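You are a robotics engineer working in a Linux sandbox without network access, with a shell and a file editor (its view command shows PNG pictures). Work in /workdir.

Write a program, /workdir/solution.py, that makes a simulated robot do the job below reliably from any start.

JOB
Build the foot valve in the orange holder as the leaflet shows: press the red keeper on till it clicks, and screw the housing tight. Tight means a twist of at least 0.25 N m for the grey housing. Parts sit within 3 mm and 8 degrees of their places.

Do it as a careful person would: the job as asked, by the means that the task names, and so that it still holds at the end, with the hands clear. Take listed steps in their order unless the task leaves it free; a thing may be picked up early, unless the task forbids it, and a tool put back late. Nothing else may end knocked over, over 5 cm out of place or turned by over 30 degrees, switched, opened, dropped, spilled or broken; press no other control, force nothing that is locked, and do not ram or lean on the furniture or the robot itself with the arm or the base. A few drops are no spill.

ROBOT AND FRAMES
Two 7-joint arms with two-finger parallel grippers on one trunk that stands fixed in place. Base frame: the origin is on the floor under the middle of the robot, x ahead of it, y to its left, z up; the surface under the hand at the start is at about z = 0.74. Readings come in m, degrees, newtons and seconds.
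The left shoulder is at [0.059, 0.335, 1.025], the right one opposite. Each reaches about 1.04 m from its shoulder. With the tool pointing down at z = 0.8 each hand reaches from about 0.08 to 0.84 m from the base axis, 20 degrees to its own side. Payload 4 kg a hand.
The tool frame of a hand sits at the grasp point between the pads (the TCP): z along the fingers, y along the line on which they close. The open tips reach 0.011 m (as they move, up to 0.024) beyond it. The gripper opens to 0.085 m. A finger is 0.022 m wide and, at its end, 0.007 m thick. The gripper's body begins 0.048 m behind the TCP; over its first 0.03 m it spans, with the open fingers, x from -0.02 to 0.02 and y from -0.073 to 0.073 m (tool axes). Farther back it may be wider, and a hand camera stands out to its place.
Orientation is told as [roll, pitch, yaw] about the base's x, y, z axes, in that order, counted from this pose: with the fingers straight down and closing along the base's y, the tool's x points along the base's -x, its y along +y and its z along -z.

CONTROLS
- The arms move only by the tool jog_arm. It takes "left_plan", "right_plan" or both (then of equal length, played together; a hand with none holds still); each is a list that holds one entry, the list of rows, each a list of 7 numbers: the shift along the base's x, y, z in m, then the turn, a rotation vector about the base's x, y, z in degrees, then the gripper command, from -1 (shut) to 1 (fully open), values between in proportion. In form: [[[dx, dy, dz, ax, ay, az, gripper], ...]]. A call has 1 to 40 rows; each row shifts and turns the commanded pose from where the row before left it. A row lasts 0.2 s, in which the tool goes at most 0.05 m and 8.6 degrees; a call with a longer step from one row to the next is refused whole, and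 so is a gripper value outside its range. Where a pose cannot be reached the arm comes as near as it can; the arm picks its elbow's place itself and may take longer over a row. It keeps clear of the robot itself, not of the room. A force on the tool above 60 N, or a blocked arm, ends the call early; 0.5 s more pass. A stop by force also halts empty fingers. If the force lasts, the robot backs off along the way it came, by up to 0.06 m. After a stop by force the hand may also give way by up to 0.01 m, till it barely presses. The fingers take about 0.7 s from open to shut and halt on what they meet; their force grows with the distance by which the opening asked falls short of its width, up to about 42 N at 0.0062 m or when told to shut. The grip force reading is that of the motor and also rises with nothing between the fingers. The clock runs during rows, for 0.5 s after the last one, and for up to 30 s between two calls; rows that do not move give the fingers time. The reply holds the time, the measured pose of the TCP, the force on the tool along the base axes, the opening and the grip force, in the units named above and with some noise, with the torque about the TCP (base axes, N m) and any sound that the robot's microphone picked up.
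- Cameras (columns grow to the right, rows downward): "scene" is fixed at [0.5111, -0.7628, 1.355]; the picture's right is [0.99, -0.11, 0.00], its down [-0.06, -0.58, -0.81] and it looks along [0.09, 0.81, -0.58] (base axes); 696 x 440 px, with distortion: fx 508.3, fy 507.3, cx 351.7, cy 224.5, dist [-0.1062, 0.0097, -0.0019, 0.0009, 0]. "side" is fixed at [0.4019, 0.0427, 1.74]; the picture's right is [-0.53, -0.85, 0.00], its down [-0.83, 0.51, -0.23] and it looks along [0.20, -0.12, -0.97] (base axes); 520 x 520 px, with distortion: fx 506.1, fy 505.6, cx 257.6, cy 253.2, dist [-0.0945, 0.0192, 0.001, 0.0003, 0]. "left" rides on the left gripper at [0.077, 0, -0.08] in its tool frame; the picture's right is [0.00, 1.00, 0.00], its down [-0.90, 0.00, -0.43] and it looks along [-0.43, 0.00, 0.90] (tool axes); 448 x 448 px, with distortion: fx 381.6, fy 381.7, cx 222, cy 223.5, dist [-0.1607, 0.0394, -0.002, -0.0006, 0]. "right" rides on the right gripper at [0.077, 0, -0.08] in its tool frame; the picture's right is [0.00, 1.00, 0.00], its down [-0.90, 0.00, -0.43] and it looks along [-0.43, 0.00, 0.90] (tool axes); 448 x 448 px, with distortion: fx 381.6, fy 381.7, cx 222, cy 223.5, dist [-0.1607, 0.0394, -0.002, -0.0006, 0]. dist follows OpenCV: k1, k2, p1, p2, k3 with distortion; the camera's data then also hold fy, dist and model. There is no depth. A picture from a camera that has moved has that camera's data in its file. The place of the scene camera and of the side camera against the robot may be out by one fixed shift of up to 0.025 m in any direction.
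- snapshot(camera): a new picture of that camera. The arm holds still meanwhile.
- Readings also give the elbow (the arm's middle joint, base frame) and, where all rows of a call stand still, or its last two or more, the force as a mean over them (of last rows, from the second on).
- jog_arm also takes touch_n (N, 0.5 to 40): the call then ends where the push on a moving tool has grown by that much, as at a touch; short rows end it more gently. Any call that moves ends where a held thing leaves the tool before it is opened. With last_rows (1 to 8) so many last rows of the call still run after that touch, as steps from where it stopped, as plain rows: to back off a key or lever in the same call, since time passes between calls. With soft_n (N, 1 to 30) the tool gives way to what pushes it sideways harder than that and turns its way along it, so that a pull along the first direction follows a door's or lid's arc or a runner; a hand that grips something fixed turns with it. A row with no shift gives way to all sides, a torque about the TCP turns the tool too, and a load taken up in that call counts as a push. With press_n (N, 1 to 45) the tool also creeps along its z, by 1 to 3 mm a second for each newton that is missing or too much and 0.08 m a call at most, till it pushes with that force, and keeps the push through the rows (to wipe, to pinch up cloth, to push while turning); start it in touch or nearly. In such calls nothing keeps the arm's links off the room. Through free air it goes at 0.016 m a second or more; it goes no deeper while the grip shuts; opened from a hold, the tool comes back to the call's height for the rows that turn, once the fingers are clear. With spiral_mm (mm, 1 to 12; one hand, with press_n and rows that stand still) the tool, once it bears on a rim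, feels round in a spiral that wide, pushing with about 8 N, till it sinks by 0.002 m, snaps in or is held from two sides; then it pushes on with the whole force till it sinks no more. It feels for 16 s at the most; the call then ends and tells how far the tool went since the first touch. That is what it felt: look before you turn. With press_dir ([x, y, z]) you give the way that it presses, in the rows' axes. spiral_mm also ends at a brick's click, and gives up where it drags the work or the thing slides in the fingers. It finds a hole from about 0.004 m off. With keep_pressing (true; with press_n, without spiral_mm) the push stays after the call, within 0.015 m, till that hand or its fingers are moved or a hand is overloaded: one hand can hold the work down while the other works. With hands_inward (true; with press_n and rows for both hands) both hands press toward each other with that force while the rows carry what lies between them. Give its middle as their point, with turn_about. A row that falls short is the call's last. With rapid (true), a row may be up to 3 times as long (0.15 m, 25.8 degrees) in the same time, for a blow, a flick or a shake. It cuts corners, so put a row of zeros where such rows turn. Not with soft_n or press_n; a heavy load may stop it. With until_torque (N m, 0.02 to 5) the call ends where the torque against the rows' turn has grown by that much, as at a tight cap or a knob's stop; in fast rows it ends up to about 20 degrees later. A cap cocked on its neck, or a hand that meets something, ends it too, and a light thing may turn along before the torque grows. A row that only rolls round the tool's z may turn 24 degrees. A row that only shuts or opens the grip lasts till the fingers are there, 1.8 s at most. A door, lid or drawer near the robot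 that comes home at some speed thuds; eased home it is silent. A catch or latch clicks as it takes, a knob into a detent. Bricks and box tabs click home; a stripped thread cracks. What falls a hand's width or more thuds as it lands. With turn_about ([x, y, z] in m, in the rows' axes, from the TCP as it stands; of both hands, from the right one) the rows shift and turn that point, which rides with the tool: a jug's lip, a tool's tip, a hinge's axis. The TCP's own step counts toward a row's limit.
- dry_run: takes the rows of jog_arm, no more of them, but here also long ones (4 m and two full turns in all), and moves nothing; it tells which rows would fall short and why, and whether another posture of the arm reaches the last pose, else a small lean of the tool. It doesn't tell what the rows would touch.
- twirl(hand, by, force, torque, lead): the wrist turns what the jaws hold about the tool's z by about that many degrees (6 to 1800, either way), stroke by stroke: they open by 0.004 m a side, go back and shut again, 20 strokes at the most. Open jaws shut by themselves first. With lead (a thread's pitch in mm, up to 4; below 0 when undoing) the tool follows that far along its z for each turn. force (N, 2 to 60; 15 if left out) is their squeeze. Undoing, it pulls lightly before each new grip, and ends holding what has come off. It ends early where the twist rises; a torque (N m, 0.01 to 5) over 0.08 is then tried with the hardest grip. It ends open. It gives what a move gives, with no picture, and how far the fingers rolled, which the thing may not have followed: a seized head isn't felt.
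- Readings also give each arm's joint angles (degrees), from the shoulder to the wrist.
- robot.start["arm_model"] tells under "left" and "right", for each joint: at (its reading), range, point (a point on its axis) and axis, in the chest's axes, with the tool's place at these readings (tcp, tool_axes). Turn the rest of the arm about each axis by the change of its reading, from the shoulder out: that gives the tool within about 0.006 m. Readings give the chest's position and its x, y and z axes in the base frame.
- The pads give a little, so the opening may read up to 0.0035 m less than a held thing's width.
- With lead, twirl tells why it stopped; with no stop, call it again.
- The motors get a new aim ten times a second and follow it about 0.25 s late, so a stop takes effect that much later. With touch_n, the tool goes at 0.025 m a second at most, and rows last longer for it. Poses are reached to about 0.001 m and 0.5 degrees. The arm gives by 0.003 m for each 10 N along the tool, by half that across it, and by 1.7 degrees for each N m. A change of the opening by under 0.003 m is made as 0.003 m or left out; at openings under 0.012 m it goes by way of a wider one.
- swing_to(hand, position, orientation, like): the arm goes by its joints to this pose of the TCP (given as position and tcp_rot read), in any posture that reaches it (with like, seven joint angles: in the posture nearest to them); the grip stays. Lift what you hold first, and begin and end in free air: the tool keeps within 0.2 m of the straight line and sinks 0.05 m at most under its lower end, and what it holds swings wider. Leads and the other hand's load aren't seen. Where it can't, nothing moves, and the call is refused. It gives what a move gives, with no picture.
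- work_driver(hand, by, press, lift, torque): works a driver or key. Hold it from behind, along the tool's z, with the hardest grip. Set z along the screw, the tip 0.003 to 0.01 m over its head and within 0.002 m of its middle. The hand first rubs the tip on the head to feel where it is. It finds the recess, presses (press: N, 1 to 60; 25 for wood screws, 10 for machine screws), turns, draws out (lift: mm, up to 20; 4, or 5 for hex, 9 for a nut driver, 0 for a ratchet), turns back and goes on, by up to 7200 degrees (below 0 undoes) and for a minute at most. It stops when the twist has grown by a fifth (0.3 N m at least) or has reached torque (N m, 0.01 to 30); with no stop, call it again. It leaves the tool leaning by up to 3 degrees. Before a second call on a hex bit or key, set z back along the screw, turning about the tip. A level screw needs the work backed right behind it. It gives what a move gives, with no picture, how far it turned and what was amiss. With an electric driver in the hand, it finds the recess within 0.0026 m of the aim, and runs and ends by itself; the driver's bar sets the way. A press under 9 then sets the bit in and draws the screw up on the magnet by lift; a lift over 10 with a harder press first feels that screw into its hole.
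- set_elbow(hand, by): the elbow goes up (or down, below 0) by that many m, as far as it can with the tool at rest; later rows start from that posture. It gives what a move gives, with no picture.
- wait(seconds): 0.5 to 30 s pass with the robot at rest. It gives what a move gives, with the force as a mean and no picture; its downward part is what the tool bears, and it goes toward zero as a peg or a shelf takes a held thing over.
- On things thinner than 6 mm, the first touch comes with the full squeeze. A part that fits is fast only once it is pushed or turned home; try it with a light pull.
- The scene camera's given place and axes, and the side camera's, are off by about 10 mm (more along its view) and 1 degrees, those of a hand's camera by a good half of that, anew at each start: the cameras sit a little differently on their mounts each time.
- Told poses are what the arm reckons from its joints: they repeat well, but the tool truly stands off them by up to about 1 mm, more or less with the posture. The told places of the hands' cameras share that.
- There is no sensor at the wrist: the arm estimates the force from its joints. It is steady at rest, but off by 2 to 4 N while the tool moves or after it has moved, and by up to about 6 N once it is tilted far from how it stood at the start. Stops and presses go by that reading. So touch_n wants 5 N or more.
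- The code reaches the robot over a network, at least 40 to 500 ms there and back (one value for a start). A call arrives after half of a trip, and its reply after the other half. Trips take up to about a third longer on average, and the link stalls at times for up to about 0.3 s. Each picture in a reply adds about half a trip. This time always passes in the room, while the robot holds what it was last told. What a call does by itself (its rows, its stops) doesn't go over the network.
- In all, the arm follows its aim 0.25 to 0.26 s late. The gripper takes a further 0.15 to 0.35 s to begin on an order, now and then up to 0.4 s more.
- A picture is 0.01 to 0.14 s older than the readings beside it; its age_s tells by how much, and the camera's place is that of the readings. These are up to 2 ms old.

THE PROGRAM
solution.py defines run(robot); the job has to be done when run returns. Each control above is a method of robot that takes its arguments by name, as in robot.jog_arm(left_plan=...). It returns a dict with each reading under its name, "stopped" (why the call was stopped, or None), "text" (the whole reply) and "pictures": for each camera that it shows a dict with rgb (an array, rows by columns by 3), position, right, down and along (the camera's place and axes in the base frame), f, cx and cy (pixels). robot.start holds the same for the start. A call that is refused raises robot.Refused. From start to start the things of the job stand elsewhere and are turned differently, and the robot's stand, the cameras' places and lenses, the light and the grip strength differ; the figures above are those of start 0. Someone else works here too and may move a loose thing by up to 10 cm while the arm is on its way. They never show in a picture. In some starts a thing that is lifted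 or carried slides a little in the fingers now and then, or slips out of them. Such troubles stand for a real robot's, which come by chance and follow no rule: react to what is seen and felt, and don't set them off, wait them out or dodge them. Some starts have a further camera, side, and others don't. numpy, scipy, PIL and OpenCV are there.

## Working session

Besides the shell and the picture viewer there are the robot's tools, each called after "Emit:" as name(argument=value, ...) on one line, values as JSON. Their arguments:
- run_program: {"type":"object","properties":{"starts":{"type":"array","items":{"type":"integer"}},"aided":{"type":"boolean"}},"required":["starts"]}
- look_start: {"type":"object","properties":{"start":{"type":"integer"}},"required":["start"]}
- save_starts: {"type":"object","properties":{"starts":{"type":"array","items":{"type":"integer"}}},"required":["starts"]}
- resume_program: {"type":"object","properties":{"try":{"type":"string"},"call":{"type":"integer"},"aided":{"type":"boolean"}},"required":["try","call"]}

Start 0 reads:
time: 0.0
left_position: [0.4295, 0.1659, 1.0793]
left_tcp_rot: [0.0, 0.0, 0.1]
left_ft_force: [0.0, 0.0, 0.0]
left_wrist_torque: [0.0, 0.0, 0.0]
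left_grip_width: 0.0853
left_finger_force: 0.0
left_joint angles: [-9.7, 18.2, -46.5, 84.5, 13.2, 82.9, 142.9]
left_elbow: [0.1839, 0.3591, 1.4259]
right_position: [0.5037, -0.2027, 1.0327]
right_tcp_rot: [0.0, 0.1, 0.0]
right_ft_force: [0.0, 0.0, 0.0]
right_wrist_torque: [0.0, 0.0, 0.0]
right_grip_width: 0.0853
right_finger_force: 0.0
right_joint angles: [-16.9, 31.5, -55.4, 80.4, 25.7, 81.5, 141.8]
right_elbow: [0.2639, -0.4, 1.3858]
chest position: [0.0001, 0.0, 1.0246]
chest axes: [[1.0, 0.0004, 0.0], [-0.0004, 1.0, 0.0], [0.0, 0.0, 1.0]]
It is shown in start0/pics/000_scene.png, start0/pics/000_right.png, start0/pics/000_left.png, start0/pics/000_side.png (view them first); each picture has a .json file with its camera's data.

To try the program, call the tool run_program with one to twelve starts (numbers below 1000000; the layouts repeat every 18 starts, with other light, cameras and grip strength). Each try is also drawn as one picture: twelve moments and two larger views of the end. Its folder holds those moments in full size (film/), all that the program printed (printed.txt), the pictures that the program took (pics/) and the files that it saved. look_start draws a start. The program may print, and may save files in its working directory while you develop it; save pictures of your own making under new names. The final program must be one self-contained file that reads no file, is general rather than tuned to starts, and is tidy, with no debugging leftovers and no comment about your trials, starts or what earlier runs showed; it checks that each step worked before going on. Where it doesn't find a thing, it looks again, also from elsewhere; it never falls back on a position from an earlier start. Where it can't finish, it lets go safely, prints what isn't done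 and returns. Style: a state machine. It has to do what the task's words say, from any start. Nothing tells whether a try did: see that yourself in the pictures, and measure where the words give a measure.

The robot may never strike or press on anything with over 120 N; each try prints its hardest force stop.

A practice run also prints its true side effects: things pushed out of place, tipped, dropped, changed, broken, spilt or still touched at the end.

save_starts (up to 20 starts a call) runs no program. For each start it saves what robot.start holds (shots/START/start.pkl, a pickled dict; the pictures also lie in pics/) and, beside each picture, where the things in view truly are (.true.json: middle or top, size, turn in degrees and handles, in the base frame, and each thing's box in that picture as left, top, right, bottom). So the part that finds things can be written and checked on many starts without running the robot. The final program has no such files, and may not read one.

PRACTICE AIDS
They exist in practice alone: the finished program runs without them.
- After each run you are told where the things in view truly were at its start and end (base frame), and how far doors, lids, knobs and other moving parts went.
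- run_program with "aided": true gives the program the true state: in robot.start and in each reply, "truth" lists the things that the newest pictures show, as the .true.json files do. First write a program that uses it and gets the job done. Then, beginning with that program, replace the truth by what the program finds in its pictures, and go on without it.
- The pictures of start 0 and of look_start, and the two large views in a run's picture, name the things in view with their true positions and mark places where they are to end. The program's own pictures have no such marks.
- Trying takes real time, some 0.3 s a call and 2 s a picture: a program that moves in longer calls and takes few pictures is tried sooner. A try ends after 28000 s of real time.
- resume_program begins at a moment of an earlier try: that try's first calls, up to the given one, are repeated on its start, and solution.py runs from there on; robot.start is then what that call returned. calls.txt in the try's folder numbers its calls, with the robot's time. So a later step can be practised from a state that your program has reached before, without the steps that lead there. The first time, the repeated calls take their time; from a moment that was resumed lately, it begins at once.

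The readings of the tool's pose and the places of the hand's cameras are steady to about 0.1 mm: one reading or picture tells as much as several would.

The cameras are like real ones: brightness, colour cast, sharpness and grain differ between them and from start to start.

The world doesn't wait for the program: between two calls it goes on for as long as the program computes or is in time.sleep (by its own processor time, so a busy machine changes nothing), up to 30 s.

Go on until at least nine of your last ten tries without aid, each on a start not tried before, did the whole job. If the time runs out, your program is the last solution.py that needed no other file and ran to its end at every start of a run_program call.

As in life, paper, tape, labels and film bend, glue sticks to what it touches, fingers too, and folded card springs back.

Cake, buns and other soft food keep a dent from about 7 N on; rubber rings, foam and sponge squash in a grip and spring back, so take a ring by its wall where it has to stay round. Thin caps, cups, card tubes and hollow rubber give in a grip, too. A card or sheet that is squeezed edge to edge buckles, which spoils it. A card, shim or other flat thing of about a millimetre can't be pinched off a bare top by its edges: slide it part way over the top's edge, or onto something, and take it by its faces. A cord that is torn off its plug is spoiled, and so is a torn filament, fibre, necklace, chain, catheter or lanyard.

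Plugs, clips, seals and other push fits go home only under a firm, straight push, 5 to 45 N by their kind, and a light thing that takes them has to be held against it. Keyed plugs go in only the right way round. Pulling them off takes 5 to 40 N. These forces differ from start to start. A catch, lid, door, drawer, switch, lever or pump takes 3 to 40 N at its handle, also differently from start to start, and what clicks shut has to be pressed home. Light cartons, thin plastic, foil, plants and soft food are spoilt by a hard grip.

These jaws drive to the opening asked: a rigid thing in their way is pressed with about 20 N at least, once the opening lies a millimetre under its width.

```bash
cd /workdir; ls -laR . | head -50; for f in start0/pics/*.json; do echo $f; cat $f; echo; done; nproc; free -g; python3 -c "import cv2, scipy, numpy; print(cv2.__version__, scipy.__version__, numpy.__version__)"
```

```text
.:
total 16
drwxr-xr-x  4 agent agent 4096 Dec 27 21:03 .
drwxr-xr-x 22 root  root  4096 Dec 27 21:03 ..
drwxr-xr-x  2 agent agent 4096 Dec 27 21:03 pics
drwxr-xr-x  3 agent agent 4096 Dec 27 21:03 start0

./pics:
total 8
drwxr-xr-x 2 agent agent 4096 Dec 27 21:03 .
drwxr-xr-x 4 agent agent 4096 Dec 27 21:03 ..

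./start0:
total 12
drwxr-xr-x 3 agent agent 4096 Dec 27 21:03 .
drwxr-xr-x 4 agent agent 4096 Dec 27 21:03 ..
drwxr-xr-x 2 agent agent 4096 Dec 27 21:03 pics

./start0/pics:
total 1304
drwxr-xr-x 2 agent agent   4096 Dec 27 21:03 .
drwxr-xr-x 3 agent agent   4096 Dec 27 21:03 ..
-rw-r--r-- 1 agent agent    274 Jan  1  1970 000_left.json
-rw-r--r-- 1 agent agent 231971 Jan  1  1970 000_left.png
-rw-r--r-- 1 agent agent    275 Jan  1  1970 000_right.json
-rw-r--r-- 1 agent agent 231867 Jan  1  1970 000_right.png
-rw-r--r-- 1 agent agent    276 Jan  1  1970 000_scene.json
-rw-r--r-- 1 agent agent 399382 Jan  1  1970 000_scene.png
-rw-r--r-- 1 agent agent    274 Jan  1  1970 000_side.json
-rw-r--r-- 1 agent agent 439211 Jan  1  1970 000_side.png
start0/pics/000_left.json
{"position": [0.3517, 0.1661, 1.1592], "right": [-0.0007, 1.0, 0.0004], "down": [0.9029, 0.0004, 0.4297], "along": [0.4297, 0.0006, -0.9029], "f": 381.6, "cx": 222.0, "cy": 223.5, "fy": 381.7, "dist": [-0.1607, 0.0394, -0.002, -0.0006, 0], "model": "radial", "age_s": 0.087}
start0/pics/000_right.json
{"position": [0.427, -0.2026, 1.114], "right": [-0.0003, 1.0, -0.0006], "down": [0.9039, 0.0006, 0.4277], "along": [0.4277, -0.0004, -0.9039], "f": 381.6, "cx": 222.0, "cy": 223.5, "fy": 381.7, "dist": [-0.1607, 0.0394, -0.002, -0.0006, 0], "model": "radial", "age_s": 0.091}
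start0/pics/000_scene.json
{"position": [0.5111, -0.7628, 1.355], "right": [0.994, -0.1092, 0.0], "down": [-0.0637, -0.5797, -0.8123], "along": [0.0887, 0.8075, -0.5832], "f": 508.3, "cx": 351.7, "cy": 224.5, "fy": 507.3, "dist": [-0.1062, 0.0097, -0.0019, 0.0009, 0], "model": "radial", "age_s": 0.096}
start0/pics/000_side.json
{"position": [0.4019, 0.0427, 1.74], "right": [-0.5276, -0.8495, 0.0], "down": [-0.8258, 0.5129, -0.2344], "along": [0.1991, -0.1237, -0.9722], "f": 506.1, "cx": 257.6, "cy": 253.2, "fy": 505.6, "dist": [-0.0945, 0.0192, 0.001, 0.0003, 0], "model": "radial", "age_s": 0.106}
2
               total        used        free      shared  buff/cache   available
Mem:               3           0           3           0           0           3
Swap:              0           0           0
4.12.0 1.16.1 2.3.5
```

View /workdir/start0/pics/000_scene.png

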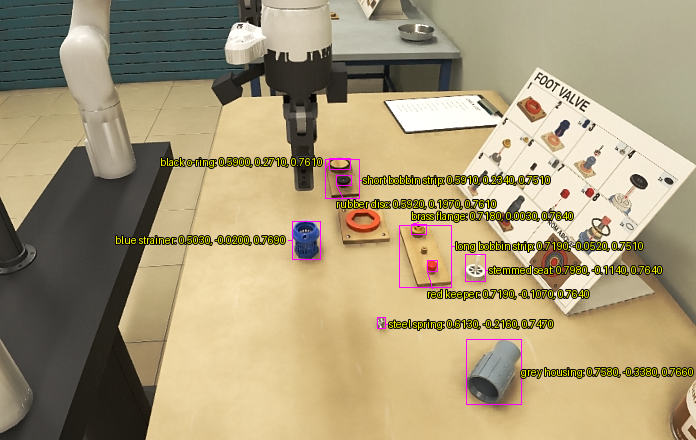

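View /workdir/start0/pics/000_right.png

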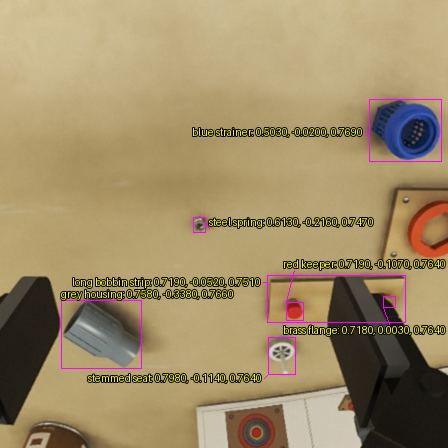

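View /workdir/start0/pics/000_left.png

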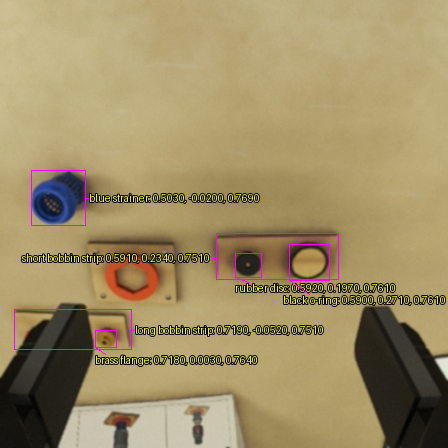

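View /workdir/start0/pics/000_side.png

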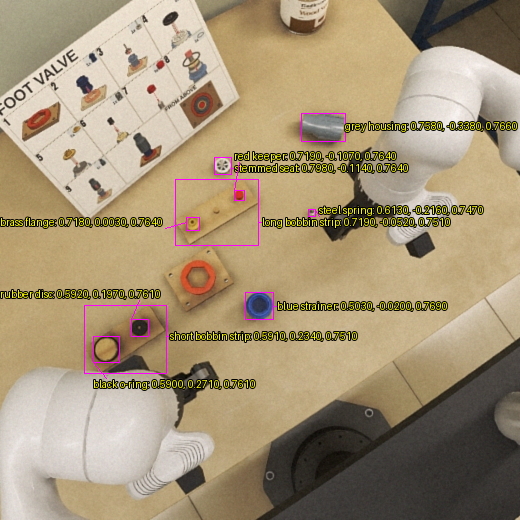

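Emit:
save_starts(starts=[0,1,2,3,4,5,6,7,8,9,10,11,12,13,14,15,16,17])

```text
shots/0: start.pkl, pics/000_scene.true.json, pics/000_right.true.json, pics/000_left.true.json, pics/000_side.true.json
shots/1: start.pkl, pics/000_scene.true.json, pics/000_right.true.json, pics/000_left.true.json, pics/000_side.true.json
shots/2: start.pkl, pics/000_scene.true.json, pics/000_right.true.json, pics/000_left.true.json, pics/000_side.true.json
shots/3: start.pkl, pics/000_scene.true.json, pics/000_right.true.json, pics/000_left.true.json, pics/000_side.true.json
shots/4: start.pkl, pics/000_scene.true.json, pics/000_right.true.json, pics/000_left.true.json, pics/000_side.true.json
shots/5: start.pkl, pics/000_scene.true.json, pics/000_right.true.json, pics/000_left.true.json, pics/000_side.true.json
shots/6: start.pkl, pics/000_scene.true.json, pics/000_right.true.json, pics/000_left.true.json, pics/000_side.true.json
shots/7: start.pkl, pics/000_scene.true.json, pics/000_right.true.json, pics/000_left.true.json, pics/000_side.true.json
shots/8: start.pkl, pics/000_scene.true.json, pics/000_right.true.json, pics/000_left.true.json, pics/000_side.true.json
shots/9: start.pkl, pics/000_scene.true.json, pics/000_right.true.json, pics/000_left.true.json, pics/000_side.true.json
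shots/10: start.pkl, pics/000_scene.true.json, pics/000_right.true.json, pics/000_left.true.json, pics/000_side.true.json
shots/11: start.pkl, pics/000_scene.true.json, pics/000_right.true.json, pics/000_left.true.json, pics/000_side.true.json
shots/12: start.pkl, pics/000_scene.true.json, pics/000_right.true.json, pics/000_left.true.json, pics/000_side.true.json
shots/13: start.pkl, pics/000_scene.true.json, pics/000_right.true.json, pics/000_left.true.json, pics/000_side.true.json
shots/14: start.pkl, pics/000_scene.true.json, pics/000_right.true.json, pics/000_left.true.json, pics/000_side.true.json
shots/15: start.pkl, pics/000_scene.true.json, pics/000_right.true.json, pics/000_left.true.json, pics/000_side.true.json
shots/16: start.pkl, pics/000_scene.true.json, pics/000_right.true.json, pics/000_left.true.json, pics/000_side.true.json
shots/17: start.pkl, pics/000_scene.true.json, pics/000_right.true.json, pics/000_left.true.json, pics/000_side.true.json
```

```bash
cd /workdir; ls -R shots/0 shots/1; cat shots/0/pics/000_scene.true.json; echo; python3 -c "
import pickle
d=pickle.load(open('shots/0/start.pkl','rb'))
for k,v in d.items():
    if k=='pictures':
        for c,p in v.items(): print(c,{a:(b if a!='rgb' else b.shape) for a,b in p.items()})
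    else: print(k,v)
"
```

```text
shots/0:
pics
start.pkl

shots/0/pics:
000_left.json
000_left.png
000_left.true.json
000_right.json
000_right.png
000_right.true.json
000_scene.json
000_scene.png
000_scene.true.json
000_side.json
000_side.png
000_side.true.json

shots/1:
pics
start.pkl

shots/1/pics:
000_left.json
000_left.png
000_left.true.json
000_right.json
000_right.png
000_right.true.json
000_scene.json
000_scene.png
000_scene.true.json
000_side.json
000_side.png
000_side.true.json
{"time_s": 0.0, "things": [{"name": "blue strainer", "centre": [0.503, -0.02, 0.769], "size": [0.049, 0.049, 0.058], "yaw": 80.0, "tilt": 0, "foot_top_z": [0.74, 0.798], "box": [292, 221, 320, 259]}, {"name": "stemmed seat", "centre": [0.798, -0.114, 0.764], "size": [0.033, 0.033, 0.048], "yaw": 73.0, "tilt": 0, "foot_top_z": [0.74, 0.788], "box": [465, 254, 485, 281]}, {"name": "rubber disc", "centre": [0.592, 0.197, 0.761], "size": [0.031, 0.031, 0.005], "yaw": -88.0, "tilt": 0, "foot_top_z": [0.759, 0.764], "box": [336, 175, 351, 185]}, {"name": "brass flange", "centre": [0.718, 0.003, 0.764], "size": [0.027, 0.027, 0.01], "yaw": -89.0, "tilt": 0, "foot_top_z": [0.759, 0.769], "box": [411, 224, 426, 234]}, {"name": "steel spring", "centre": [0.613, -0.216, 0.747], "size": [0.012, 0.012, 0.015], "yaw": -152.0, "tilt": 0, "foot_top_z": [0.74, 0.755], "box": [377, 317, 385, 328]}, {"name": "black o-ring", "centre": [0.59, 0.271, 0.761], "size": [0.048, 0.048, 0.004], "yaw": -88.0, "tilt": 0, "foot_top_z": [0.759, 0.762], "box": [329, 158, 350, 169]}, {"name": "red keeper", "centre": [0.719, -0.107, 0.764], "size": [0.017, 0.017, 0.01], "yaw": -89.0, "tilt": 0, "foot_top_z": [0.759, 0.769], "box": [427, 260, 437, 271]}, {"name": "grey housing", "centre": [0.758, -0.338, 0.766], "size":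 [0.051, 0.051, 0.085], "yaw": 47.0, "tilt": 90, "foot_top_z": [0.74, 0.791], "box": [466, 339, 521, 404]}, {"name": "short bobbin strip", "centre": [0.591, 0.234, 0.751], "size": [0.15, 0.06, 0.022], "yaw": -88.0, "tilt": 0, "foot_top_z": [0.74, 0.762], "box": [325, 159, 359, 198]}, {"name": "long bobbin strip", "centre": [0.719, -0.052, 0.751], "size": [0.165, 0.06, 0.022], "yaw": -89.0, "tilt": 0, "foot_top_z": [0.74, 0.762], "box": [399, 225, 451, 287]}]}
stopped None
text time: 0.0
left_position: [0.4295, 0.1659, 1.0793]
left_tcp_rot: [0.0, 0.0, 0.1]
left_ft_force: [0.0, 0.0, 0.0]
left_wrist_torque: [0.0, 0.0, 0.0]
left_grip_width: 0.0853
left_finger_force: 0.0
left_joint angles: [-9.7, 18.2, -46.5, 84.5, 13.2, 82.9, 142.9]
left_elbow: [0.1839, 0.3591, 1.4259]
right_position: [0.5037, -0.2027, 1.0327]
right_tcp_rot: [0.0, 0.1, 0.0]
right_ft_force: [0.0, 0.0, 0.0]
right_wrist_torque: [0.0, 0.0, 0.0]
right_grip_width: 0.0853
right_finger_force: 0.0
right_joint angles: [-16.9, 31.5, -55.4, 80.4, 25.7, 81.5, 141.8]
right_elbow: [0.2639, -0.4, 1.3858]
chest position: [0.0001, 0.0, 1.0246]
chest axes: [[1.0, 0.0004, 0.0], [-0.0004, 1.0, 0.0], [0.0, 0.0, 1.0]]
time 0.0
left_position [0.4295, 0.1659, 1.0793]
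left_tcp_rot [0.0, 0.0, 0.1]
left_ft_force [0.0, 0.0, 0.0]
left_wrist_torque [0.0, 0.0, 0.0]
left_grip_width 0.0853
left_finger_force 0.0
left_joint angles [-9.7, 18.2, -46.5, 84.5, 13.2, 82.9, 142.9]
left_elbow [0.1839, 0.3591, 1.4259]
right_position [0.5037, -0.2027, 1.0327]
right_tcp_rot [0.0, 0.1, 0.0]
right_ft_force [0.0, 0.0, 0.0]
right_wrist_torque [0.0, 0.0, 0.0]
right_grip_width 0.0853
right_finger_force 0.0
right_joint angles [-16.9, 31.5, -55.4, 80.4, 25.7, 81.5, 141.8]
right_elbow [0.2639, -0.4, 1.3858]
chest position [0.0001, 0.0, 1.0246]
chest axes [[1.0, 0.0004, 0.0], [-0.0004, 1.0, 0.0], [0.0, 0.0, 1.0]]
scene {'position': array([ 0.5111, -0.7628,  1.355 ]), 'right': array([ 0.994 , -0.1092,  0.    ]), 'down': array([-0.0637, -0.5797, -0.8123]), 'along': array([ 0.0887,  0.8075, -0.5832]), 'f': 508.3, 'cx': 351.7, 'cy': 224.5, 'fy': 507.3, 'dist': array([-0.1062,  0.0097, -0.0019,  0.0009,  0.    ]), 'model': 'radial', 'age_s': 0.096, 'rgb': (440, 696, 3)}
right {'position': array([ 0.427 , -0.2026,  1.114 ]), 'right': array([-3.e-04,  1.e+00, -6.e-04]), 'down': array([9.039e-01, 6.000e-04, 4.277e-01]), 'along': array([ 4.277e-01, -4.000e-04, -9.039e-01]), 'f': 381.6, 'cx': 222.0, 'cy': 223.5, 'fy': 381.7, 'dist': array([-0.1607,  0.0394, -0.002 , -0.0006,  0.    ]), 'model': 'radial', 'age_s': 0.091, 'rgb': (448, 448, 3)}
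left {'position': array([0.3517, 0.1661, 1.1592]), 'right': array([-7.e-04,  1.e+00,  4.e-04]), 'down': array([9.029e-01, 4.000e-04, 4.297e-01]), 'along': array([ 4.297e-01,  6.000e-04, -9.029e-01]), 'f': 381.6, 'cx': 222.0, 'cy': 223.5, 'fy': 381.7, 'dist': array([-0.1607,  0.0394, -0.002 , -0.0006,  0.    ]), 'model': 'radial', 'age_s': 0.087, 'rgb': (448, 448, 3)}
side {'position': array([0.4019, 0.0427, 1.74  ]), 'right': array([-0.5276, -0.8495,  0.    ]), 'down': array([-0.8258,  0.5129, -0.2344]), 'along': array([ 0.1991, -0.1237, -0.9722]), 'f': 506.1, 'cx': 257.6, 'cy': 253.2, 'fy': 505.6, 'dist': array([-0.0945,  0.0192,  0.001 ,  0.0003,  0.    ]), 'model': 'radial', 'age_s': 0.106, 'rgb': (520, 520, 3)}
arm_model {'left': {'at': [-9.67, 18.18, -46.47, 84.52, 13.22, 82.91, 142.95], 'range': [[-175.0, 175.0], [-126.0, 126.0], [-175.0, 175.0], [2.0, 145.0], [-175.0, 175.0], [-117.0, 117.0], [-175.0, 175.0]], 'point': [[0.06, 0.33, -0.1284], [0.0591, 0.3353, 0.0], [0.1227, 0.3526, 0.1999], [0.1838, 0.3586, 0.4012], [0.3455, 0.229, 0.377], [0.4293, 0.1657, 0.3639], [0.4293, 0.1656, 0.1965]], 'axis': [[0.0, 0.0, -1.0], [-0.1679, 0.9858, 0.0], [0.3075, 0.0524, 0.9501], [0.5634, 0.7946, -0.2262], [0.7927, -0.5971, -0.1232], [0.6017, 0.7987, 0.0008], [0.0006, 0.0005, -1.0]], 'slides': [False, False, False, False, False, False, False], 'tcp': [0.4294, 0.1657, 0.0544], 'tool_axes': [[-1.0, -0.001, -0.0006], [-0.001, 1.0, 0.0005], [0.0006, 0.0005, -1.0]]}, 'right': {'at': [-16.92, 31.46, -55.41, 80.39, 25.74, 81.47, 141.76], 'range': [[-175.0, 175.0], [-126.0, 126.0], [-175.0, 175.0], [2.0, 145.0], [-175.0, 175.0], [-117.0, 117.0], [-175.0, 175.0]], 'point': [[0.06, -0.33, -0.1284], [0.0584, -0.3351, 0.0], [0.1616, -0.3732, 0.1795], [0.2634, -0.4004, 0.3617], [0.422, -0.268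, 0.3332], [0.5042, -0.203, 0.3173], [0.5038, -0.203, 0.1499]], 'axis': [[0.0, 0.0, 1.0], [0.2911, 0.9567, 0.0], [-0.4993, 0.1519, -0.853], [-0.5066, 0.7475, 0.4296], [-0.7764, -0.6122, 0.1498], [-0.6192, 0.7852, 0.0002], [0.0013, 0.0007, 1.0]], 'slides': [False, False, False, False, False, False, False], 'tcp': [0.5036, -0.2031, 0.0078], 'tool_axes': [[-1.0, -0.0003, 0.0013], [-0.0003, 1.0, -0.0007], [-0.0013, -0.0007, -1.0]]}}
```

```bash
cd /workdir; python3 -c "
import json,glob,pickle
for s in range(18):
    T={}
    for f in glob.glob(f'shots/{s}/pics/*.true.json'):
        for t in json.load(open(f))['things']: T[t['name']]=t
    d=pickle.load(open(f'shots/{s}/start.pkl','rb'))
    print('== start',s,list(d['pictures']),d['left_position'],d['right_position'],d['chest position'],d['chest axes'][0], d['pictures']['scene']['position'])
    for n in sorted(T):
        t=T[n]; print('   ',n,t['centre'],t['size'],t['yaw'],t['tilt'],t['foot_top_z'])
"
python3 -c "
import cv2,numpy as np
ims=[cv2.imread(f'/workdir/shots/{s}/pics/000_scene.png') for s in range(18)]
print([i.shape for i in ims])
ims=[cv2.resize(i,(696,440)) for i in ims]
for k in range(3):
    cv2.imwrite(f'/tmp/m{k}.png',np.vstack([np.hstack(ims[6*k+2*r:6*k+2*r+2]) for r in range(3)]))
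"
```

```text
== start 0 ['scene', 'right', 'left', 'side'] [0.4295, 0.1659, 1.0793] [0.5037, -0.2027, 1.0327] [0.0001, 0.0, 1.0246] [1.0, 0.0004, 0.0] [ 0.5111 -0.7628  1.355 ]
    black o-ring [0.59, 0.271, 0.761] [0.048, 0.048, 0.004] -88.0 0 [0.759, 0.762]
    blue strainer [0.503, -0.02, 0.769] [0.049, 0.049, 0.058] 80.0 0 [0.74, 0.798]
    brass flange [0.718, 0.003, 0.764] [0.027, 0.027, 0.01] -89.0 0 [0.759, 0.769]
    grey housing [0.758, -0.338, 0.766] [0.051, 0.051, 0.085] 47.0 90 [0.74, 0.791]
    long bobbin strip [0.719, -0.052, 0.751] [0.165, 0.06, 0.022] -89.0 0 [0.74, 0.762]
    red keeper [0.719, -0.107, 0.764] [0.017, 0.017, 0.01] -89.0 0 [0.759, 0.769]
    rubber disc [0.592, 0.197, 0.761] [0.031, 0.031, 0.005] -88.0 0 [0.759, 0.764]
    short bobbin strip [0.591, 0.234, 0.751] [0.15, 0.06, 0.022] -88.0 0 [0.74, 0.762]
    steel spring [0.613, -0.216, 0.747] [0.012, 0.012, 0.015] -152.0 0 [0.74, 0.755]
    stemmed seat [0.798, -0.114, 0.764] [0.033, 0.033, 0.048] 73.0 0 [0.74, 0.788]
== start 1 ['scene', 'right', 'left', 'side'] [0.4486, 0.1018, 1.0355] [0.5083, -0.3622, 1.0137] [0.0, 0.0001, 1.0247] [1.0, 0.0004, 0.0] [ 0.9058 -0.0907  1.5719]
    black o-ring [0.532, 0.203, 0.761] [0.048, 0.048, 0.004] -76.0 0 [0.759, 0.762]
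    blue strainer [0.39, -0.079, 0.769] [0.049, 0.049, 0.058] 180.0 0 [0.74, 0.798]
    brass flange [0.608, -0.124, 0.764] [0.027, 0.027, 0.01] -106.0 0 [0.759, 0.769]
    grey housing [0.41, -0.375, 0.766] [0.051, 0.051, 0.085] -41.0 90 [0.74, 0.791]
    long bobbin strip [0.593, -0.177, 0.751] [0.165, 0.06, 0.022] -106.0 0 [0.74, 0.762]
    red keeper [0.578, -0.23, 0.764] [0.017, 0.017, 0.01] -106.0 0 [0.759, 0.769]
    rubber disc [0.549, 0.13, 0.761] [0.031, 0.031, 0.005] -76.0 0 [0.759, 0.764]
    short bobbin strip [0.541, 0.166, 0.751] [0.15, 0.06, 0.022] -76.0 0 [0.74, 0.762]
    steel spring [0.457, -0.271, 0.747] [0.012, 0.012, 0.015] 78.0 0 [0.74, 0.755]
    stemmed seat [0.686, -0.154, 0.764] [0.033, 0.033, 0.048] -43.0 0 [0.74, 0.788]
== start 2 ['scene', 'right', 'left', 'side'] [0.4707, 0.2718, 1.0736] [0.4428, -0.1251, 1.0394] [-0.0001, 0.0, 1.0248] [1.0, 0.0, 0.0] [ 0.221  -0.5545  1.3411]
    black o-ring [0.517, 0.257, 0.761] [0.048, 0.048, 0.004] -108.0 0 [0.759, 0.762]
    blue strainer [0.667, 0.15, 0.769] [0.049, 0.049, 0.058] 146.0 0 [0.74, 0.798]
    brass flange [0.634, -0.049, 0.764] [0.027, 0.027, 0.01] -64.0 0 [0.759, 0.769]
    grey housing [0.491, -0.212, 0.766] [0.051, 0.051, 0.085] 118.0 90 [0.74, 0.791]
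    long bobbin strip [0.659, -0.099, 0.751] [0.165, 0.06, 0.022] -64.0 0 [0.74, 0.762]
    red keeper [0.683, -0.148, 0.764] [0.017, 0.017, 0.01] -64.0 0 [0.759, 0.769]
    rubber disc [0.493, 0.186, 0.761] [0.031, 0.031, 0.005] -108.0 0 [0.759, 0.764]
    short bobbin strip [0.505, 0.222, 0.751] [0.15, 0.06, 0.022] -108.0 0 [0.74, 0.762]
    steel spring [0.545, -0.06, 0.747] [0.012, 0.012, 0.015] -175.0 0 [0.74, 0.755]
    stemmed seat [0.346, -0.003, 0.764] [0.033, 0.033, 0.048] -121.0 0 [0.74, 0.788]
== start 3 ['scene', 'right', 'left', 'side'] [0.4289, 0.1656, 1.0722] [0.5575, -0.2857, 0.9847] [0.0002, -0.0001, 1.0247] [1.0, 0.0004, 0.0] [ 0.1094 -0.3892  1.4248]
    black o-ring [0.698, 0.287, 0.761] [0.048, 0.048, 0.004] -93.0 0 [0.759, 0.762]
    blue strainer [0.586, 0.196, 0.769] [0.049, 0.049, 0.058] -28.0 0 [0.74, 0.798]
    brass flange [0.65, -0.085, 0.764] [0.027, 0.027, 0.01] -127.0 0 [0.759, 0.769]
    foot valve leaflet [0.86, 0.003, 0.873] [0.42, 0.193, 0.265] -92.0 0 [0.74, 1.005]
    grey housing [0.442, -0.075, 0.766] [0.051, 0.051, 0.085] -173.0 90 [0.74, 0.791]
    long bobbin strip [0.617, -0.129, 0.751] [0.165, 0.06, 0.022] -127.0 0 [0.74, 0.762]
    red keeper [0.584, -0.173, 0.764] [0.017, 0.017, 0.01] -127.0 0 [0.759, 0.769]
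    rubber disc [0.694, 0.212, 0.761] [0.031, 0.031, 0.005] -93.0 0 [0.759, 0.764]
    short bobbin strip [0.696, 0.25, 0.751] [0.15, 0.06, 0.022] -93.0 0 [0.74, 0.762]
    steel spring [0.615, -0.278, 0.747] [0.012, 0.012, 0.015] 53.0 0 [0.74, 0.755]
    stemmed seat [0.503, -0.214, 0.764] [0.033, 0.033, 0.048] 127.0 0 [0.74, 0.788]
== start 4 ['scene', 'right', 'left', 'side'] [0.5189, 0.16, 0.9863] [0.4055, -0.2173, 1.0864] [0.0001, 0.0, 1.0248] [1.0, 0.0004, 0.0] [ 0.772  -0.7124  1.5435]
    black o-ring [0.633, 0.149, 0.761] [0.048, 0.048, 0.004] -80.0 0 [0.759, 0.762]
    blue strainer [0.732, -0.026, 0.769] [0.049, 0.049, 0.058] -24.0 0 [0.74, 0.798]
    brass flange [0.673, -0.202, 0.764] [0.027, 0.027, 0.01] -96.0 0 [0.759, 0.769]
    foot valve leaflet [0.932, 0.059, 0.873] [0.42, 0.193, 0.265] -106.0 0 [0.74, 1.005]
    grey housing [0.398, -0.164, 0.766] [0.051, 0.051, 0.085] 64.0 90 [0.74, 0.791]
    long bobbin strip [0.667, -0.257, 0.751] [0.165, 0.06, 0.022] -96.0 0 [0.74, 0.762]
    red keeper [0.662, -0.312, 0.764] [0.017, 0.017, 0.01] -96.0 0 [0.759, 0.769]
    rubber disc [0.646, 0.075, 0.761] [0.031, 0.031, 0.005] -80.0 0 [0.759, 0.764]
    short bobbin strip [0.64, 0.112, 0.751] [0.15, 0.06, 0.022] -80.0 0 [0.74, 0.762]
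    steel spring [0.568, 0.091, 0.747] [0.012, 0.012, 0.015] 66.0 0 [0.74, 0.755]
    stemmed seat [0.573, -0.444, 0.764] [0.033, 0.033, 0.048] -112.0 0 [0.74, 0.788]
== start 5 ['scene', 'right', 'left', 'side'] [0.4951, 0.223, 1.0229] [0.4783, -0.258, 1.0257] [-0.0003, -0.0, 1.0248] [1.0, 0.0004, 0.0] [ 0.7422 -0.4186  1.5539]
    black o-ring [0.678, 0.228, 0.761] [0.048, 0.048, 0.004] -126.0 0 [0.759, 0.762]
    blue strainer [0.684, 0.029, 0.769] [0.049, 0.049, 0.058] 108.0 0 [0.74, 0.798]
    brass flange [0.646, -0.055, 0.764] [0.027, 0.027, 0.01] -71.0 0 [0.759, 0.769]
    grey housing [0.43, -0.033, 0.766] [0.051, 0.051, 0.085] -151.0 90 [0.74, 0.791]
    long bobbin strip [0.664, -0.107, 0.751] [0.165, 0.06, 0.022] -71.0 0 [0.74, 0.762]
    red keeper [0.682, -0.159, 0.764] [0.017, 0.017, 0.01] -71.0 0 [0.759, 0.769]
    rubber disc [0.633, 0.168, 0.761] [0.031, 0.031, 0.005] -126.0 0 [0.759, 0.764]
    short bobbin strip [0.656, 0.198, 0.751] [0.15, 0.06, 0.022] -126.0 0 [0.74, 0.762]
    steel spring [0.697, -0.125, 0.755] [0.012, 0.012, 0.015] 106.0 0 [0.748, 0.763]
    stemmed seat [0.57, -0.15, 0.764] [0.033, 0.033, 0.048] -118.0 0 [0.74, 0.788]
== start 6 ['scene', 'right', 'left', 'side'] [0.467, 0.2776, 1.0669] [0.4452, -0.1149, 1.0658] [0.0002, -0.0001, 1.0248] [1.0, 0.0, 0.0] [ 0.4019 -0.3957  1.5298]
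    black o-ring [0.738, 0.316, 0.761] [0.048, 0.048, 0.004] -103.0 0 [0.759, 0.762]
    blue strainer [0.58, -0.014, 0.769] [0.049, 0.049, 0.058] 107.0 0 [0.74, 0.798]
    brass flange [0.708, -0.059, 0.764] [0.027, 0.027, 0.01] -103.0 0 [0.759, 0.769]
    grey housing [0.849, -0.009, 0.766] [0.051, 0.051, 0.085] -89.0 90 [0.74, 0.791]
    long bobbin strip [0.696, -0.113, 0.751] [0.165, 0.06, 0.022] -103.0 0 [0.74, 0.762]
    red keeper [0.684, -0.166, 0.764] [0.017, 0.017, 0.01] -103.0 0 [0.759, 0.769]
    rubber disc [0.721, 0.243, 0.761] [0.031, 0.031, 0.005] -103.0 0 [0.759, 0.764]
    short bobbin strip [0.73, 0.279, 0.751] [0.15, 0.06, 0.022] -103.0 0 [0.74, 0.762]
    steel spring [0.837, 0.119, 0.747] [0.012, 0.012, 0.015] 81.0 0 [0.74, 0.755]
    stemmed seat [0.683, -0.26, 0.764] [0.033, 0.033, 0.048] 1.0 0 [0.74, 0.788]
== start 7 ['scene', 'right', 'left', 'side'] [0.5245, 0.1427, 0.9801] [0.4722, -0.2686, 1.0486] [0.0001, 0.0, 1.0249] [1.0, 0.0004, 0.0] [ 0.2053 -1.0583  1.5068]
    black o-ring [0.608, 0.255, 0.761] [0.048, 0.048, 0.004] -113.0 0 [0.759, 0.762]
    blue strainer [0.595, 0.093, 0.769] [0.049, 0.049, 0.058] 93.0 0 [0.74, 0.798]
    brass flange [0.595, -0.139, 0.764] [0.027, 0.027, 0.01] -68.0 0 [0.759, 0.769]
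    foot valve leaflet [0.846, 0.132, 0.873] [0.42, 0.193, 0.265] -82.0 0 [0.74, 1.005]
    grey housing [0.479, -0.171, 0.766] [0.051, 0.051, 0.085] -71.0 90 [0.74, 0.791]
    long bobbin strip [0.615, -0.19, 0.751] [0.165, 0.06, 0.022] -68.0 0 [0.74, 0.762]
    red keeper [0.636, -0.241, 0.764] [0.017, 0.017, 0.01] -68.0 0 [0.759, 0.769]
    rubber disc [0.579, 0.186, 0.761] [0.031, 0.031, 0.005] -113.0 0 [0.759, 0.764]
    short bobbin strip [0.594, 0.22, 0.751] [0.15, 0.06, 0.022] -113.0 0 [0.74, 0.762]
    steel spring [0.539, -0.324, 0.747] [0.012, 0.012, 0.015] -146.0 0 [0.74, 0.755]
    stemmed seat [0.635, -0.422, 0.764] [0.033, 0.033, 0.048] 99.0 0 [0.74, 0.788]
== start 8 ['scene', 'right', 'left', 'side'] [0.5205, 0.3495, 1.0115] [0.4449, -0.1174, 1.0461] [-0.0, -0.0003, 1.0248] [1.0, 0.0, 0.0] [ 0.9772 -0.0612  1.5258]
    black o-ring [0.69, 0.384, 0.761] [0.048, 0.048, 0.004] -101.0 0 [0.759, 0.762]
    blue strainer [0.576, 0.031, 0.769] [0.049, 0.049, 0.058] 48.0 0 [0.74, 0.798]
    brass flange [0.703, 0.047, 0.764] [0.027, 0.027, 0.01] -93.0 0 [0.759, 0.769]
    grey housing [0.457, 0.082, 0.766] [0.051, 0.051, 0.085] 152.0 90 [0.74, 0.791]
    long bobbin strip [0.7, -0.008, 0.751] [0.165, 0.06, 0.022] -93.0 0 [0.74, 0.762]
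    red keeper [0.698, -0.062, 0.764] [0.017, 0.017, 0.01] -93.0 0 [0.759, 0.769]
    rubber disc [0.676, 0.31, 0.761] [0.031, 0.031, 0.005] -101.0 0 [0.759, 0.764]
    short bobbin strip [0.683, 0.347, 0.751] [0.15, 0.06, 0.022] -101.0 0 [0.74, 0.762]
    steel spring [0.652, -0.051, 0.746] [0.012, 0.012, 0.015] 88.0 90 [0.738, 0.754]
    stemmed seat [0.578, 0.368, 0.764] [0.033, 0.033, 0.048] 45.0 0 [0.74, 0.788]
== start 9 ['scene', 'right', 'left', 'side'] [0.5204, 0.1565, 1.0382] [0.5013, -0.2099, 1.0597] [0.0, 0.0001, 1.0249] [1.0, 0.0, 0.0] [1.0078 0.3391 1.4728]
    black o-ring [0.689, 0.256, 0.761] [0.048, 0.048, 0.004] -92.0 0 [0.759, 0.762]
    blue strainer [0.779, -0.118, 0.769] [0.049, 0.049, 0.058] -58.0 0 [0.74, 0.798]
    brass flange [0.685, -0.051, 0.764] [0.027, 0.027, 0.01] -93.0 0 [0.759, 0.769]
    grey housing [0.544, -0.353, 0.766] [0.051, 0.051, 0.085] -85.0 90 [0.74, 0.791]
    long bobbin strip [0.682, -0.106, 0.751] [0.165, 0.06, 0.022] -93.0 0 [0.74, 0.762]
    red keeper [0.68, -0.161, 0.764] [0.017, 0.017, 0.01] -93.0 0 [0.759, 0.769]
    rubber disc [0.686, 0.181, 0.761] [0.031, 0.031, 0.005] -92.0 0 [0.759, 0.764]
    short bobbin strip [0.688, 0.218, 0.751] [0.15, 0.06, 0.022] -92.0 0 [0.74, 0.762]
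    steel spring [0.624, -0.134, 0.747] [0.012, 0.012, 0.015] 41.0 0 [0.74, 0.755]
    stemmed seat [0.742, 0.099, 0.764] [0.033, 0.033, 0.048] -23.0 0 [0.74, 0.788]
== start 10 ['scene', 'right', 'left', 'side'] [0.558, 0.3221, 0.9993] [0.5097, -0.1887, 0.9878] [-0.0, 0.0, 1.0248] [1.0, 0.0, 0.0] [0.5274 0.7713 1.3061]
    black o-ring [0.702, 0.199, 0.761] [0.048, 0.048, 0.004] -81.0 0 [0.759, 0.762]
    blue strainer [0.584, 0.335, 0.769] [0.049, 0.049, 0.058] -24.0 0 [0.74, 0.798]
    brass flange [0.75, -0.101, 0.764] [0.027, 0.027, 0.01] -114.0 0 [0.759, 0.769]
    foot valve leaflet [0.934, 0.154, 0.873] [0.42, 0.193, 0.265] -95.0 0 [0.74, 1.005]
    grey housing [0.539, -0.112, 0.766] [0.051, 0.051, 0.085] -178.0 90 [0.74, 0.791]
    long bobbin strip [0.728, -0.152, 0.751] [0.165, 0.06, 0.022] -114.0 0 [0.74, 0.762]
    red keeper [0.706, -0.202, 0.764] [0.017, 0.017, 0.01] -114.0 0 [0.759, 0.769]
    rubber disc [0.714, 0.125, 0.761] [0.031, 0.031, 0.005] -81.0 0 [0.759, 0.764]
    short bobbin strip [0.708, 0.162, 0.751] [0.15, 0.06, 0.022] -81.0 0 [0.74, 0.762]
    steel spring [0.751, -0.001, 0.747] [0.012, 0.012, 0.015] -30.0 0 [0.74, 0.755]
    stemmed seat [0.593, 0.158, 0.764] [0.033, 0.033, 0.048] 34.0 0 [0.74, 0.788]
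== start 11 ['scene', 'right', 'left', 'side'] [0.4655, 0.2806, 1.0538] [0.4508, -0.0926, 1.0432] [0.0, -0.0001, 1.0249] [1.0, 0.0004, 0.0] [ 0.8387 -0.4343  1.5245]
    black o-ring [0.499, 0.299, 0.761] [0.048, 0.048, 0.004] -58.0 0 [0.759, 0.762]
    blue strainer [0.635, 0.331, 0.769] [0.049, 0.049, 0.058] -128.0 0 [0.74, 0.798]
    brass flange [0.561, -0.115, 0.764] [0.027, 0.027, 0.01] -77.0 0 [0.759, 0.769]
    foot valve leaflet [0.843, -0.029, 0.873] [0.42, 0.193, 0.265] -89.0 0 [0.74, 1.005]
    grey housing [0.43, -0.134, 0.766] [0.051, 0.051, 0.085] 79.0 90 [0.74, 0.791]
    long bobbin strip [0.574, -0.169, 0.751] [0.165, 0.06, 0.022] -77.0 0 [0.74, 0.762]
    red keeper [0.587, -0.222, 0.764] [0.017, 0.017, 0.01] -77.0 0 [0.759, 0.769]
    rubber disc [0.539, 0.236, 0.761] [0.031, 0.031, 0.005] -58.0 0 [0.759, 0.764]
    short bobbin strip [0.519, 0.268, 0.751] [0.15, 0.06, 0.022] -58.0 0 [0.74, 0.762]
    steel spring [0.605, 0.215, 0.747] [0.012, 0.012, 0.015] 19.0 0 [0.74, 0.755]
    stemmed seat [0.621, -0.327, 0.764] [0.033, 0.033, 0.048] 116.0 0 [0.74, 0.788]
== start 12 ['scene', 'right', 'left', 'side'] [0.4728, 0.2689, 1.0735] [0.4974, -0.2197, 1.0427] [0.0001, -0.0001, 1.0247] [1.0, 0.0004, 0.0] [ 0.8748 -0.4643  1.5594]
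    black o-ring [0.663, 0.3, 0.761] [0.048, 0.048, 0.004] -97.0 0 [0.759, 0.762]
    blue strainer [0.432, 0.057, 0.769] [0.049, 0.049, 0.058] 11.0 0 [0.74, 0.798]
    brass flange [0.645, -0.128, 0.764] [0.027, 0.027, 0.01] -103.0 0 [0.759, 0.769]
    grey housing [0.697, -0.35, 0.766] [0.051, 0.051, 0.085] 177.0 90 [0.74, 0.791]
    long bobbin strip [0.633, -0.181, 0.751] [0.165, 0.06, 0.022] -103.0 0 [0.74, 0.762]
    red keeper [0.622, -0.235, 0.764] [0.017, 0.017, 0.01] -103.0 0 [0.759, 0.769]
    rubber disc [0.654, 0.226, 0.761] [0.031, 0.031, 0.005] -97.0 0 [0.759, 0.764]
    short bobbin strip [0.658, 0.263, 0.751] [0.15, 0.06, 0.022] -97.0 0 [0.74, 0.762]
    steel spring [0.709, -0.048, 0.747] [0.012, 0.012, 0.015] 111.0 0 [0.74, 0.755]
    stemmed seat [0.526, 0.181, 0.764] [0.033, 0.033, 0.048] -21.0 0 [0.74, 0.788]
== start 13 ['scene', 'right', 'left', 'side'] [0.4536, 0.0744, 1.0274] [0.4978, -0.2904, 1.0324] [-0.0, -0.0001, 1.0248] [1.0, 0.0, 0.0] [0.3429 0.5492 1.3938]
    black o-ring [0.571, 0.202, 0.761] [0.048, 0.048, 0.004] -79.0 0 [0.759, 0.762]
    blue strainer [0.39, -0.032, 0.769] [0.049, 0.049, 0.058] 90.0 0 [0.74, 0.798]
    brass flange [0.598, -0.161, 0.764] [0.027, 0.027, 0.01] -71.0 0 [0.759, 0.769]
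    grey housing [0.444, -0.154, 0.766] [0.051, 0.051, 0.085] 78.0 90 [0.74, 0.791]
    long bobbin strip [0.616, -0.213, 0.751] [0.165, 0.06, 0.022] -71.0 0 [0.74, 0.762]
    red keeper [0.634, -0.265, 0.764] [0.017, 0.017, 0.01] -71.0 0 [0.759, 0.769]
    rubber disc [0.586, 0.128, 0.761] [0.031, 0.031, 0.005] -79.0 0 [0.759, 0.764]
    short bobbin strip [0.579, 0.165, 0.751] [0.15, 0.06, 0.022] -79.0 0 [0.74, 0.762]
    steel spring [0.57, -0.357, 0.747] [0.012, 0.012, 0.015] 163.0 0 [0.74, 0.755]
    stemmed seat [0.62, -0.02, 0.764] [0.033, 0.033, 0.048] 158.0 0 [0.74, 0.788]
== start 14 ['scene', 'right', 'left', 'side'] [0.4533, 0.2999, 1.0342] [0.5334, -0.1006, 1.014] [-0.0001, -0.0001, 1.0247] [1.0, 0.0, 0.0] [0.4852 0.7544 1.388 ]
    black o-ring [0.716, 0.303, 0.761] [0.048, 0.048, 0.004] -93.0 0 [0.759, 0.762]
    blue strainer [0.513, 0.297, 0.769] [0.049, 0.049, 0.058] -125.0 0 [0.74, 0.798]
    brass flange [0.615, 0.014, 0.764] [0.027, 0.027, 0.01] -120.0 0 [0.759, 0.769]
    grey housing [0.751, -0.041, 0.766] [0.051, 0.051, 0.085] -117.0 90 [0.74, 0.791]
    long bobbin strip [0.587, -0.033, 0.751] [0.165, 0.06, 0.022] -120.0 0 [0.74, 0.762]
    red keeper [0.559, -0.081, 0.764] [0.017, 0.017, 0.01] -120.0 0 [0.759, 0.769]
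    rubber disc [0.712, 0.228, 0.761] [0.031, 0.031, 0.005] -93.0 0 [0.759, 0.764]
    short bobbin strip [0.714, 0.266, 0.751] [0.15, 0.06, 0.022] -93.0 0 [0.74, 0.762]
    steel spring [0.758, 0.054, 0.747] [0.012, 0.012, 0.015] -96.0 0 [0.74, 0.755]
    stemmed seat [0.75, 0.109, 0.764] [0.033, 0.033, 0.048] 78.0 0 [0.74, 0.788]
== start 15 ['scene', 'right', 'left', 'side'] [0.4992, 0.2138, 1.0002] [0.4405, -0.1338, 1.0448] [-0.0001, -0.0002, 1.0248] [1.0, 0.0004, 0.0] [ 0.4597 -0.6226  1.4078]
    black o-ring [0.682, 0.228, 0.761] [0.048, 0.048, 0.004] -66.0 0 [0.759, 0.762]
    blue strainer [0.502, 0.276, 0.769] [0.049, 0.049, 0.058] -74.0 0 [0.74, 0.798]
    brass flange [0.608, -0.009, 0.764] [0.027, 0.027, 0.01] -92.0 0 [0.759, 0.769]
    foot valve leaflet [0.9, 0.138, 0.873] [0.42, 0.193, 0.265] -83.0 0 [0.74, 1.005]
    grey housing [0.75, -0.181, 0.766] [0.051, 0.051, 0.085] 124.0 90 [0.74, 0.791]
    long bobbin strip [0.606, -0.064, 0.751] [0.165, 0.06, 0.022] -92.0 0 [0.74, 0.762]
    red keeper [0.605, -0.119, 0.764] [0.017, 0.017, 0.01] -92.0 0 [0.759, 0.769]
    rubber disc [0.712, 0.159, 0.761] [0.031, 0.031, 0.005] -66.0 0 [0.759, 0.764]
    short bobbin strip [0.697, 0.193, 0.751] [0.15, 0.06, 0.022] -66.0 0 [0.74, 0.762]
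    steel spring [0.643, -0.26, 0.747] [0.012, 0.012, 0.015] -31.0 0 [0.74, 0.755]
    stemmed seat [0.53, -0.021, 0.764] [0.033, 0.033, 0.048] 165.0 0 [0.74, 0.788]
== start 16 ['scene', 'right', 'left', 'side'] [0.5055, 0.1983, 1.0412] [0.4751, -0.2641, 1.0255] [-0.0002, -0.0001, 1.0247] [1.0, 0.0004, 0.0] [ 0.9058 -0.2084  1.5248]
    black o-ring [0.61, 0.261, 0.761] [0.048, 0.048, 0.004] -86.0 0 [0.759, 0.762]
    blue strainer [0.484, 0.056, 0.769] [0.049, 0.049, 0.058] 69.0 0 [0.74, 0.798]
    brass flange [0.668, -0.105, 0.764] [0.027, 0.027, 0.01] -90.0 0 [0.759, 0.769]
    foot valve leaflet [0.876, 0.068, 0.873] [0.42, 0.193, 0.265] -81.0 0 [0.74, 1.005]
    grey housing [0.49, -0.055, 0.766] [0.051, 0.051, 0.085] 77.0 90 [0.74, 0.791]
    long bobbin strip [0.668, -0.16, 0.751] [0.165, 0.06, 0.022] -90.0 0 [0.74, 0.762]
    red keeper [0.669, -0.215, 0.764] [0.017, 0.017, 0.01] -90.0 0 [0.759, 0.769]
    rubber disc [0.615, 0.187, 0.761] [0.031, 0.031, 0.005] -86.0 0 [0.759, 0.764]
    short bobbin strip [0.613, 0.224, 0.751] [0.15, 0.06, 0.022] -86.0 0 [0.74, 0.762]
    steel spring [0.73, -0.174, 0.747] [0.012, 0.012, 0.015] 52.0 180 [0.74, 0.755]
    stemmed seat [0.398, -0.154, 0.764] [0.033, 0.033, 0.048] -42.0 0 [0.74, 0.788]
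== start 17 ['scene', 'right', 'left', 'side'] [0.4874, 0.2396, 1.009] [0.4453, -0.1142, 1.0344] [0.0001, 0.0001, 1.0247] [1.0, 0.0, 0.0] [ 0.2107 -0.5148  1.3327]
    black o-ring [0.621, 0.302, 0.761] [0.048, 0.048, 0.004] -98.0 0 [0.759, 0.762]
    blue strainer [0.459, 0.117, 0.769] [0.049, 0.049, 0.058] -23.0 0 [0.74, 0.798]
    brass flange [0.65, -0.037, 0.764] [0.027, 0.027, 0.01] -95.0 0 [0.759, 0.769]
    grey housing [0.468, -0.04, 0.766] [0.051, 0.051, 0.085] 29.0 90 [0.74, 0.791]
    long bobbin strip [0.645, -0.092, 0.751] [0.165, 0.06, 0.022] -95.0 0 [0.74, 0.762]
    red keeper [0.641, -0.147, 0.764] [0.017, 0.017, 0.01] -95.0 0 [0.759, 0.769]
    rubber disc [0.61, 0.228, 0.761] [0.031, 0.031, 0.005] -98.0 0 [0.759, 0.764]
    short bobbin strip [0.616, 0.265, 0.751] [0.15, 0.06, 0.022] -98.0 0 [0.74, 0.762]
    steel spring [0.741, 0.084, 0.747] [0.012, 0.012, 0.015] 83.0 0 [0.74, 0.755]
    stemmed seat [0.725, 0.0, 0.764] [0.033, 0.033, 0.048] 36.0 0 [0.74, 0.788]
[(440, 696, 3), (440, 696, 3), (440, 696, 3), (440, 696, 3), (440, 696, 3), (440, 696, 3), (440, 696, 3), (440, 696, 3), (440, 696, 3), (440, 696, 3), (440, 696, 3), (440, 696, 3), (440, 696, 3), (440, 696, 3), (440, 696, 3), (440, 696, 3), (440, 696, 3), (440, 696, 3)]
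```

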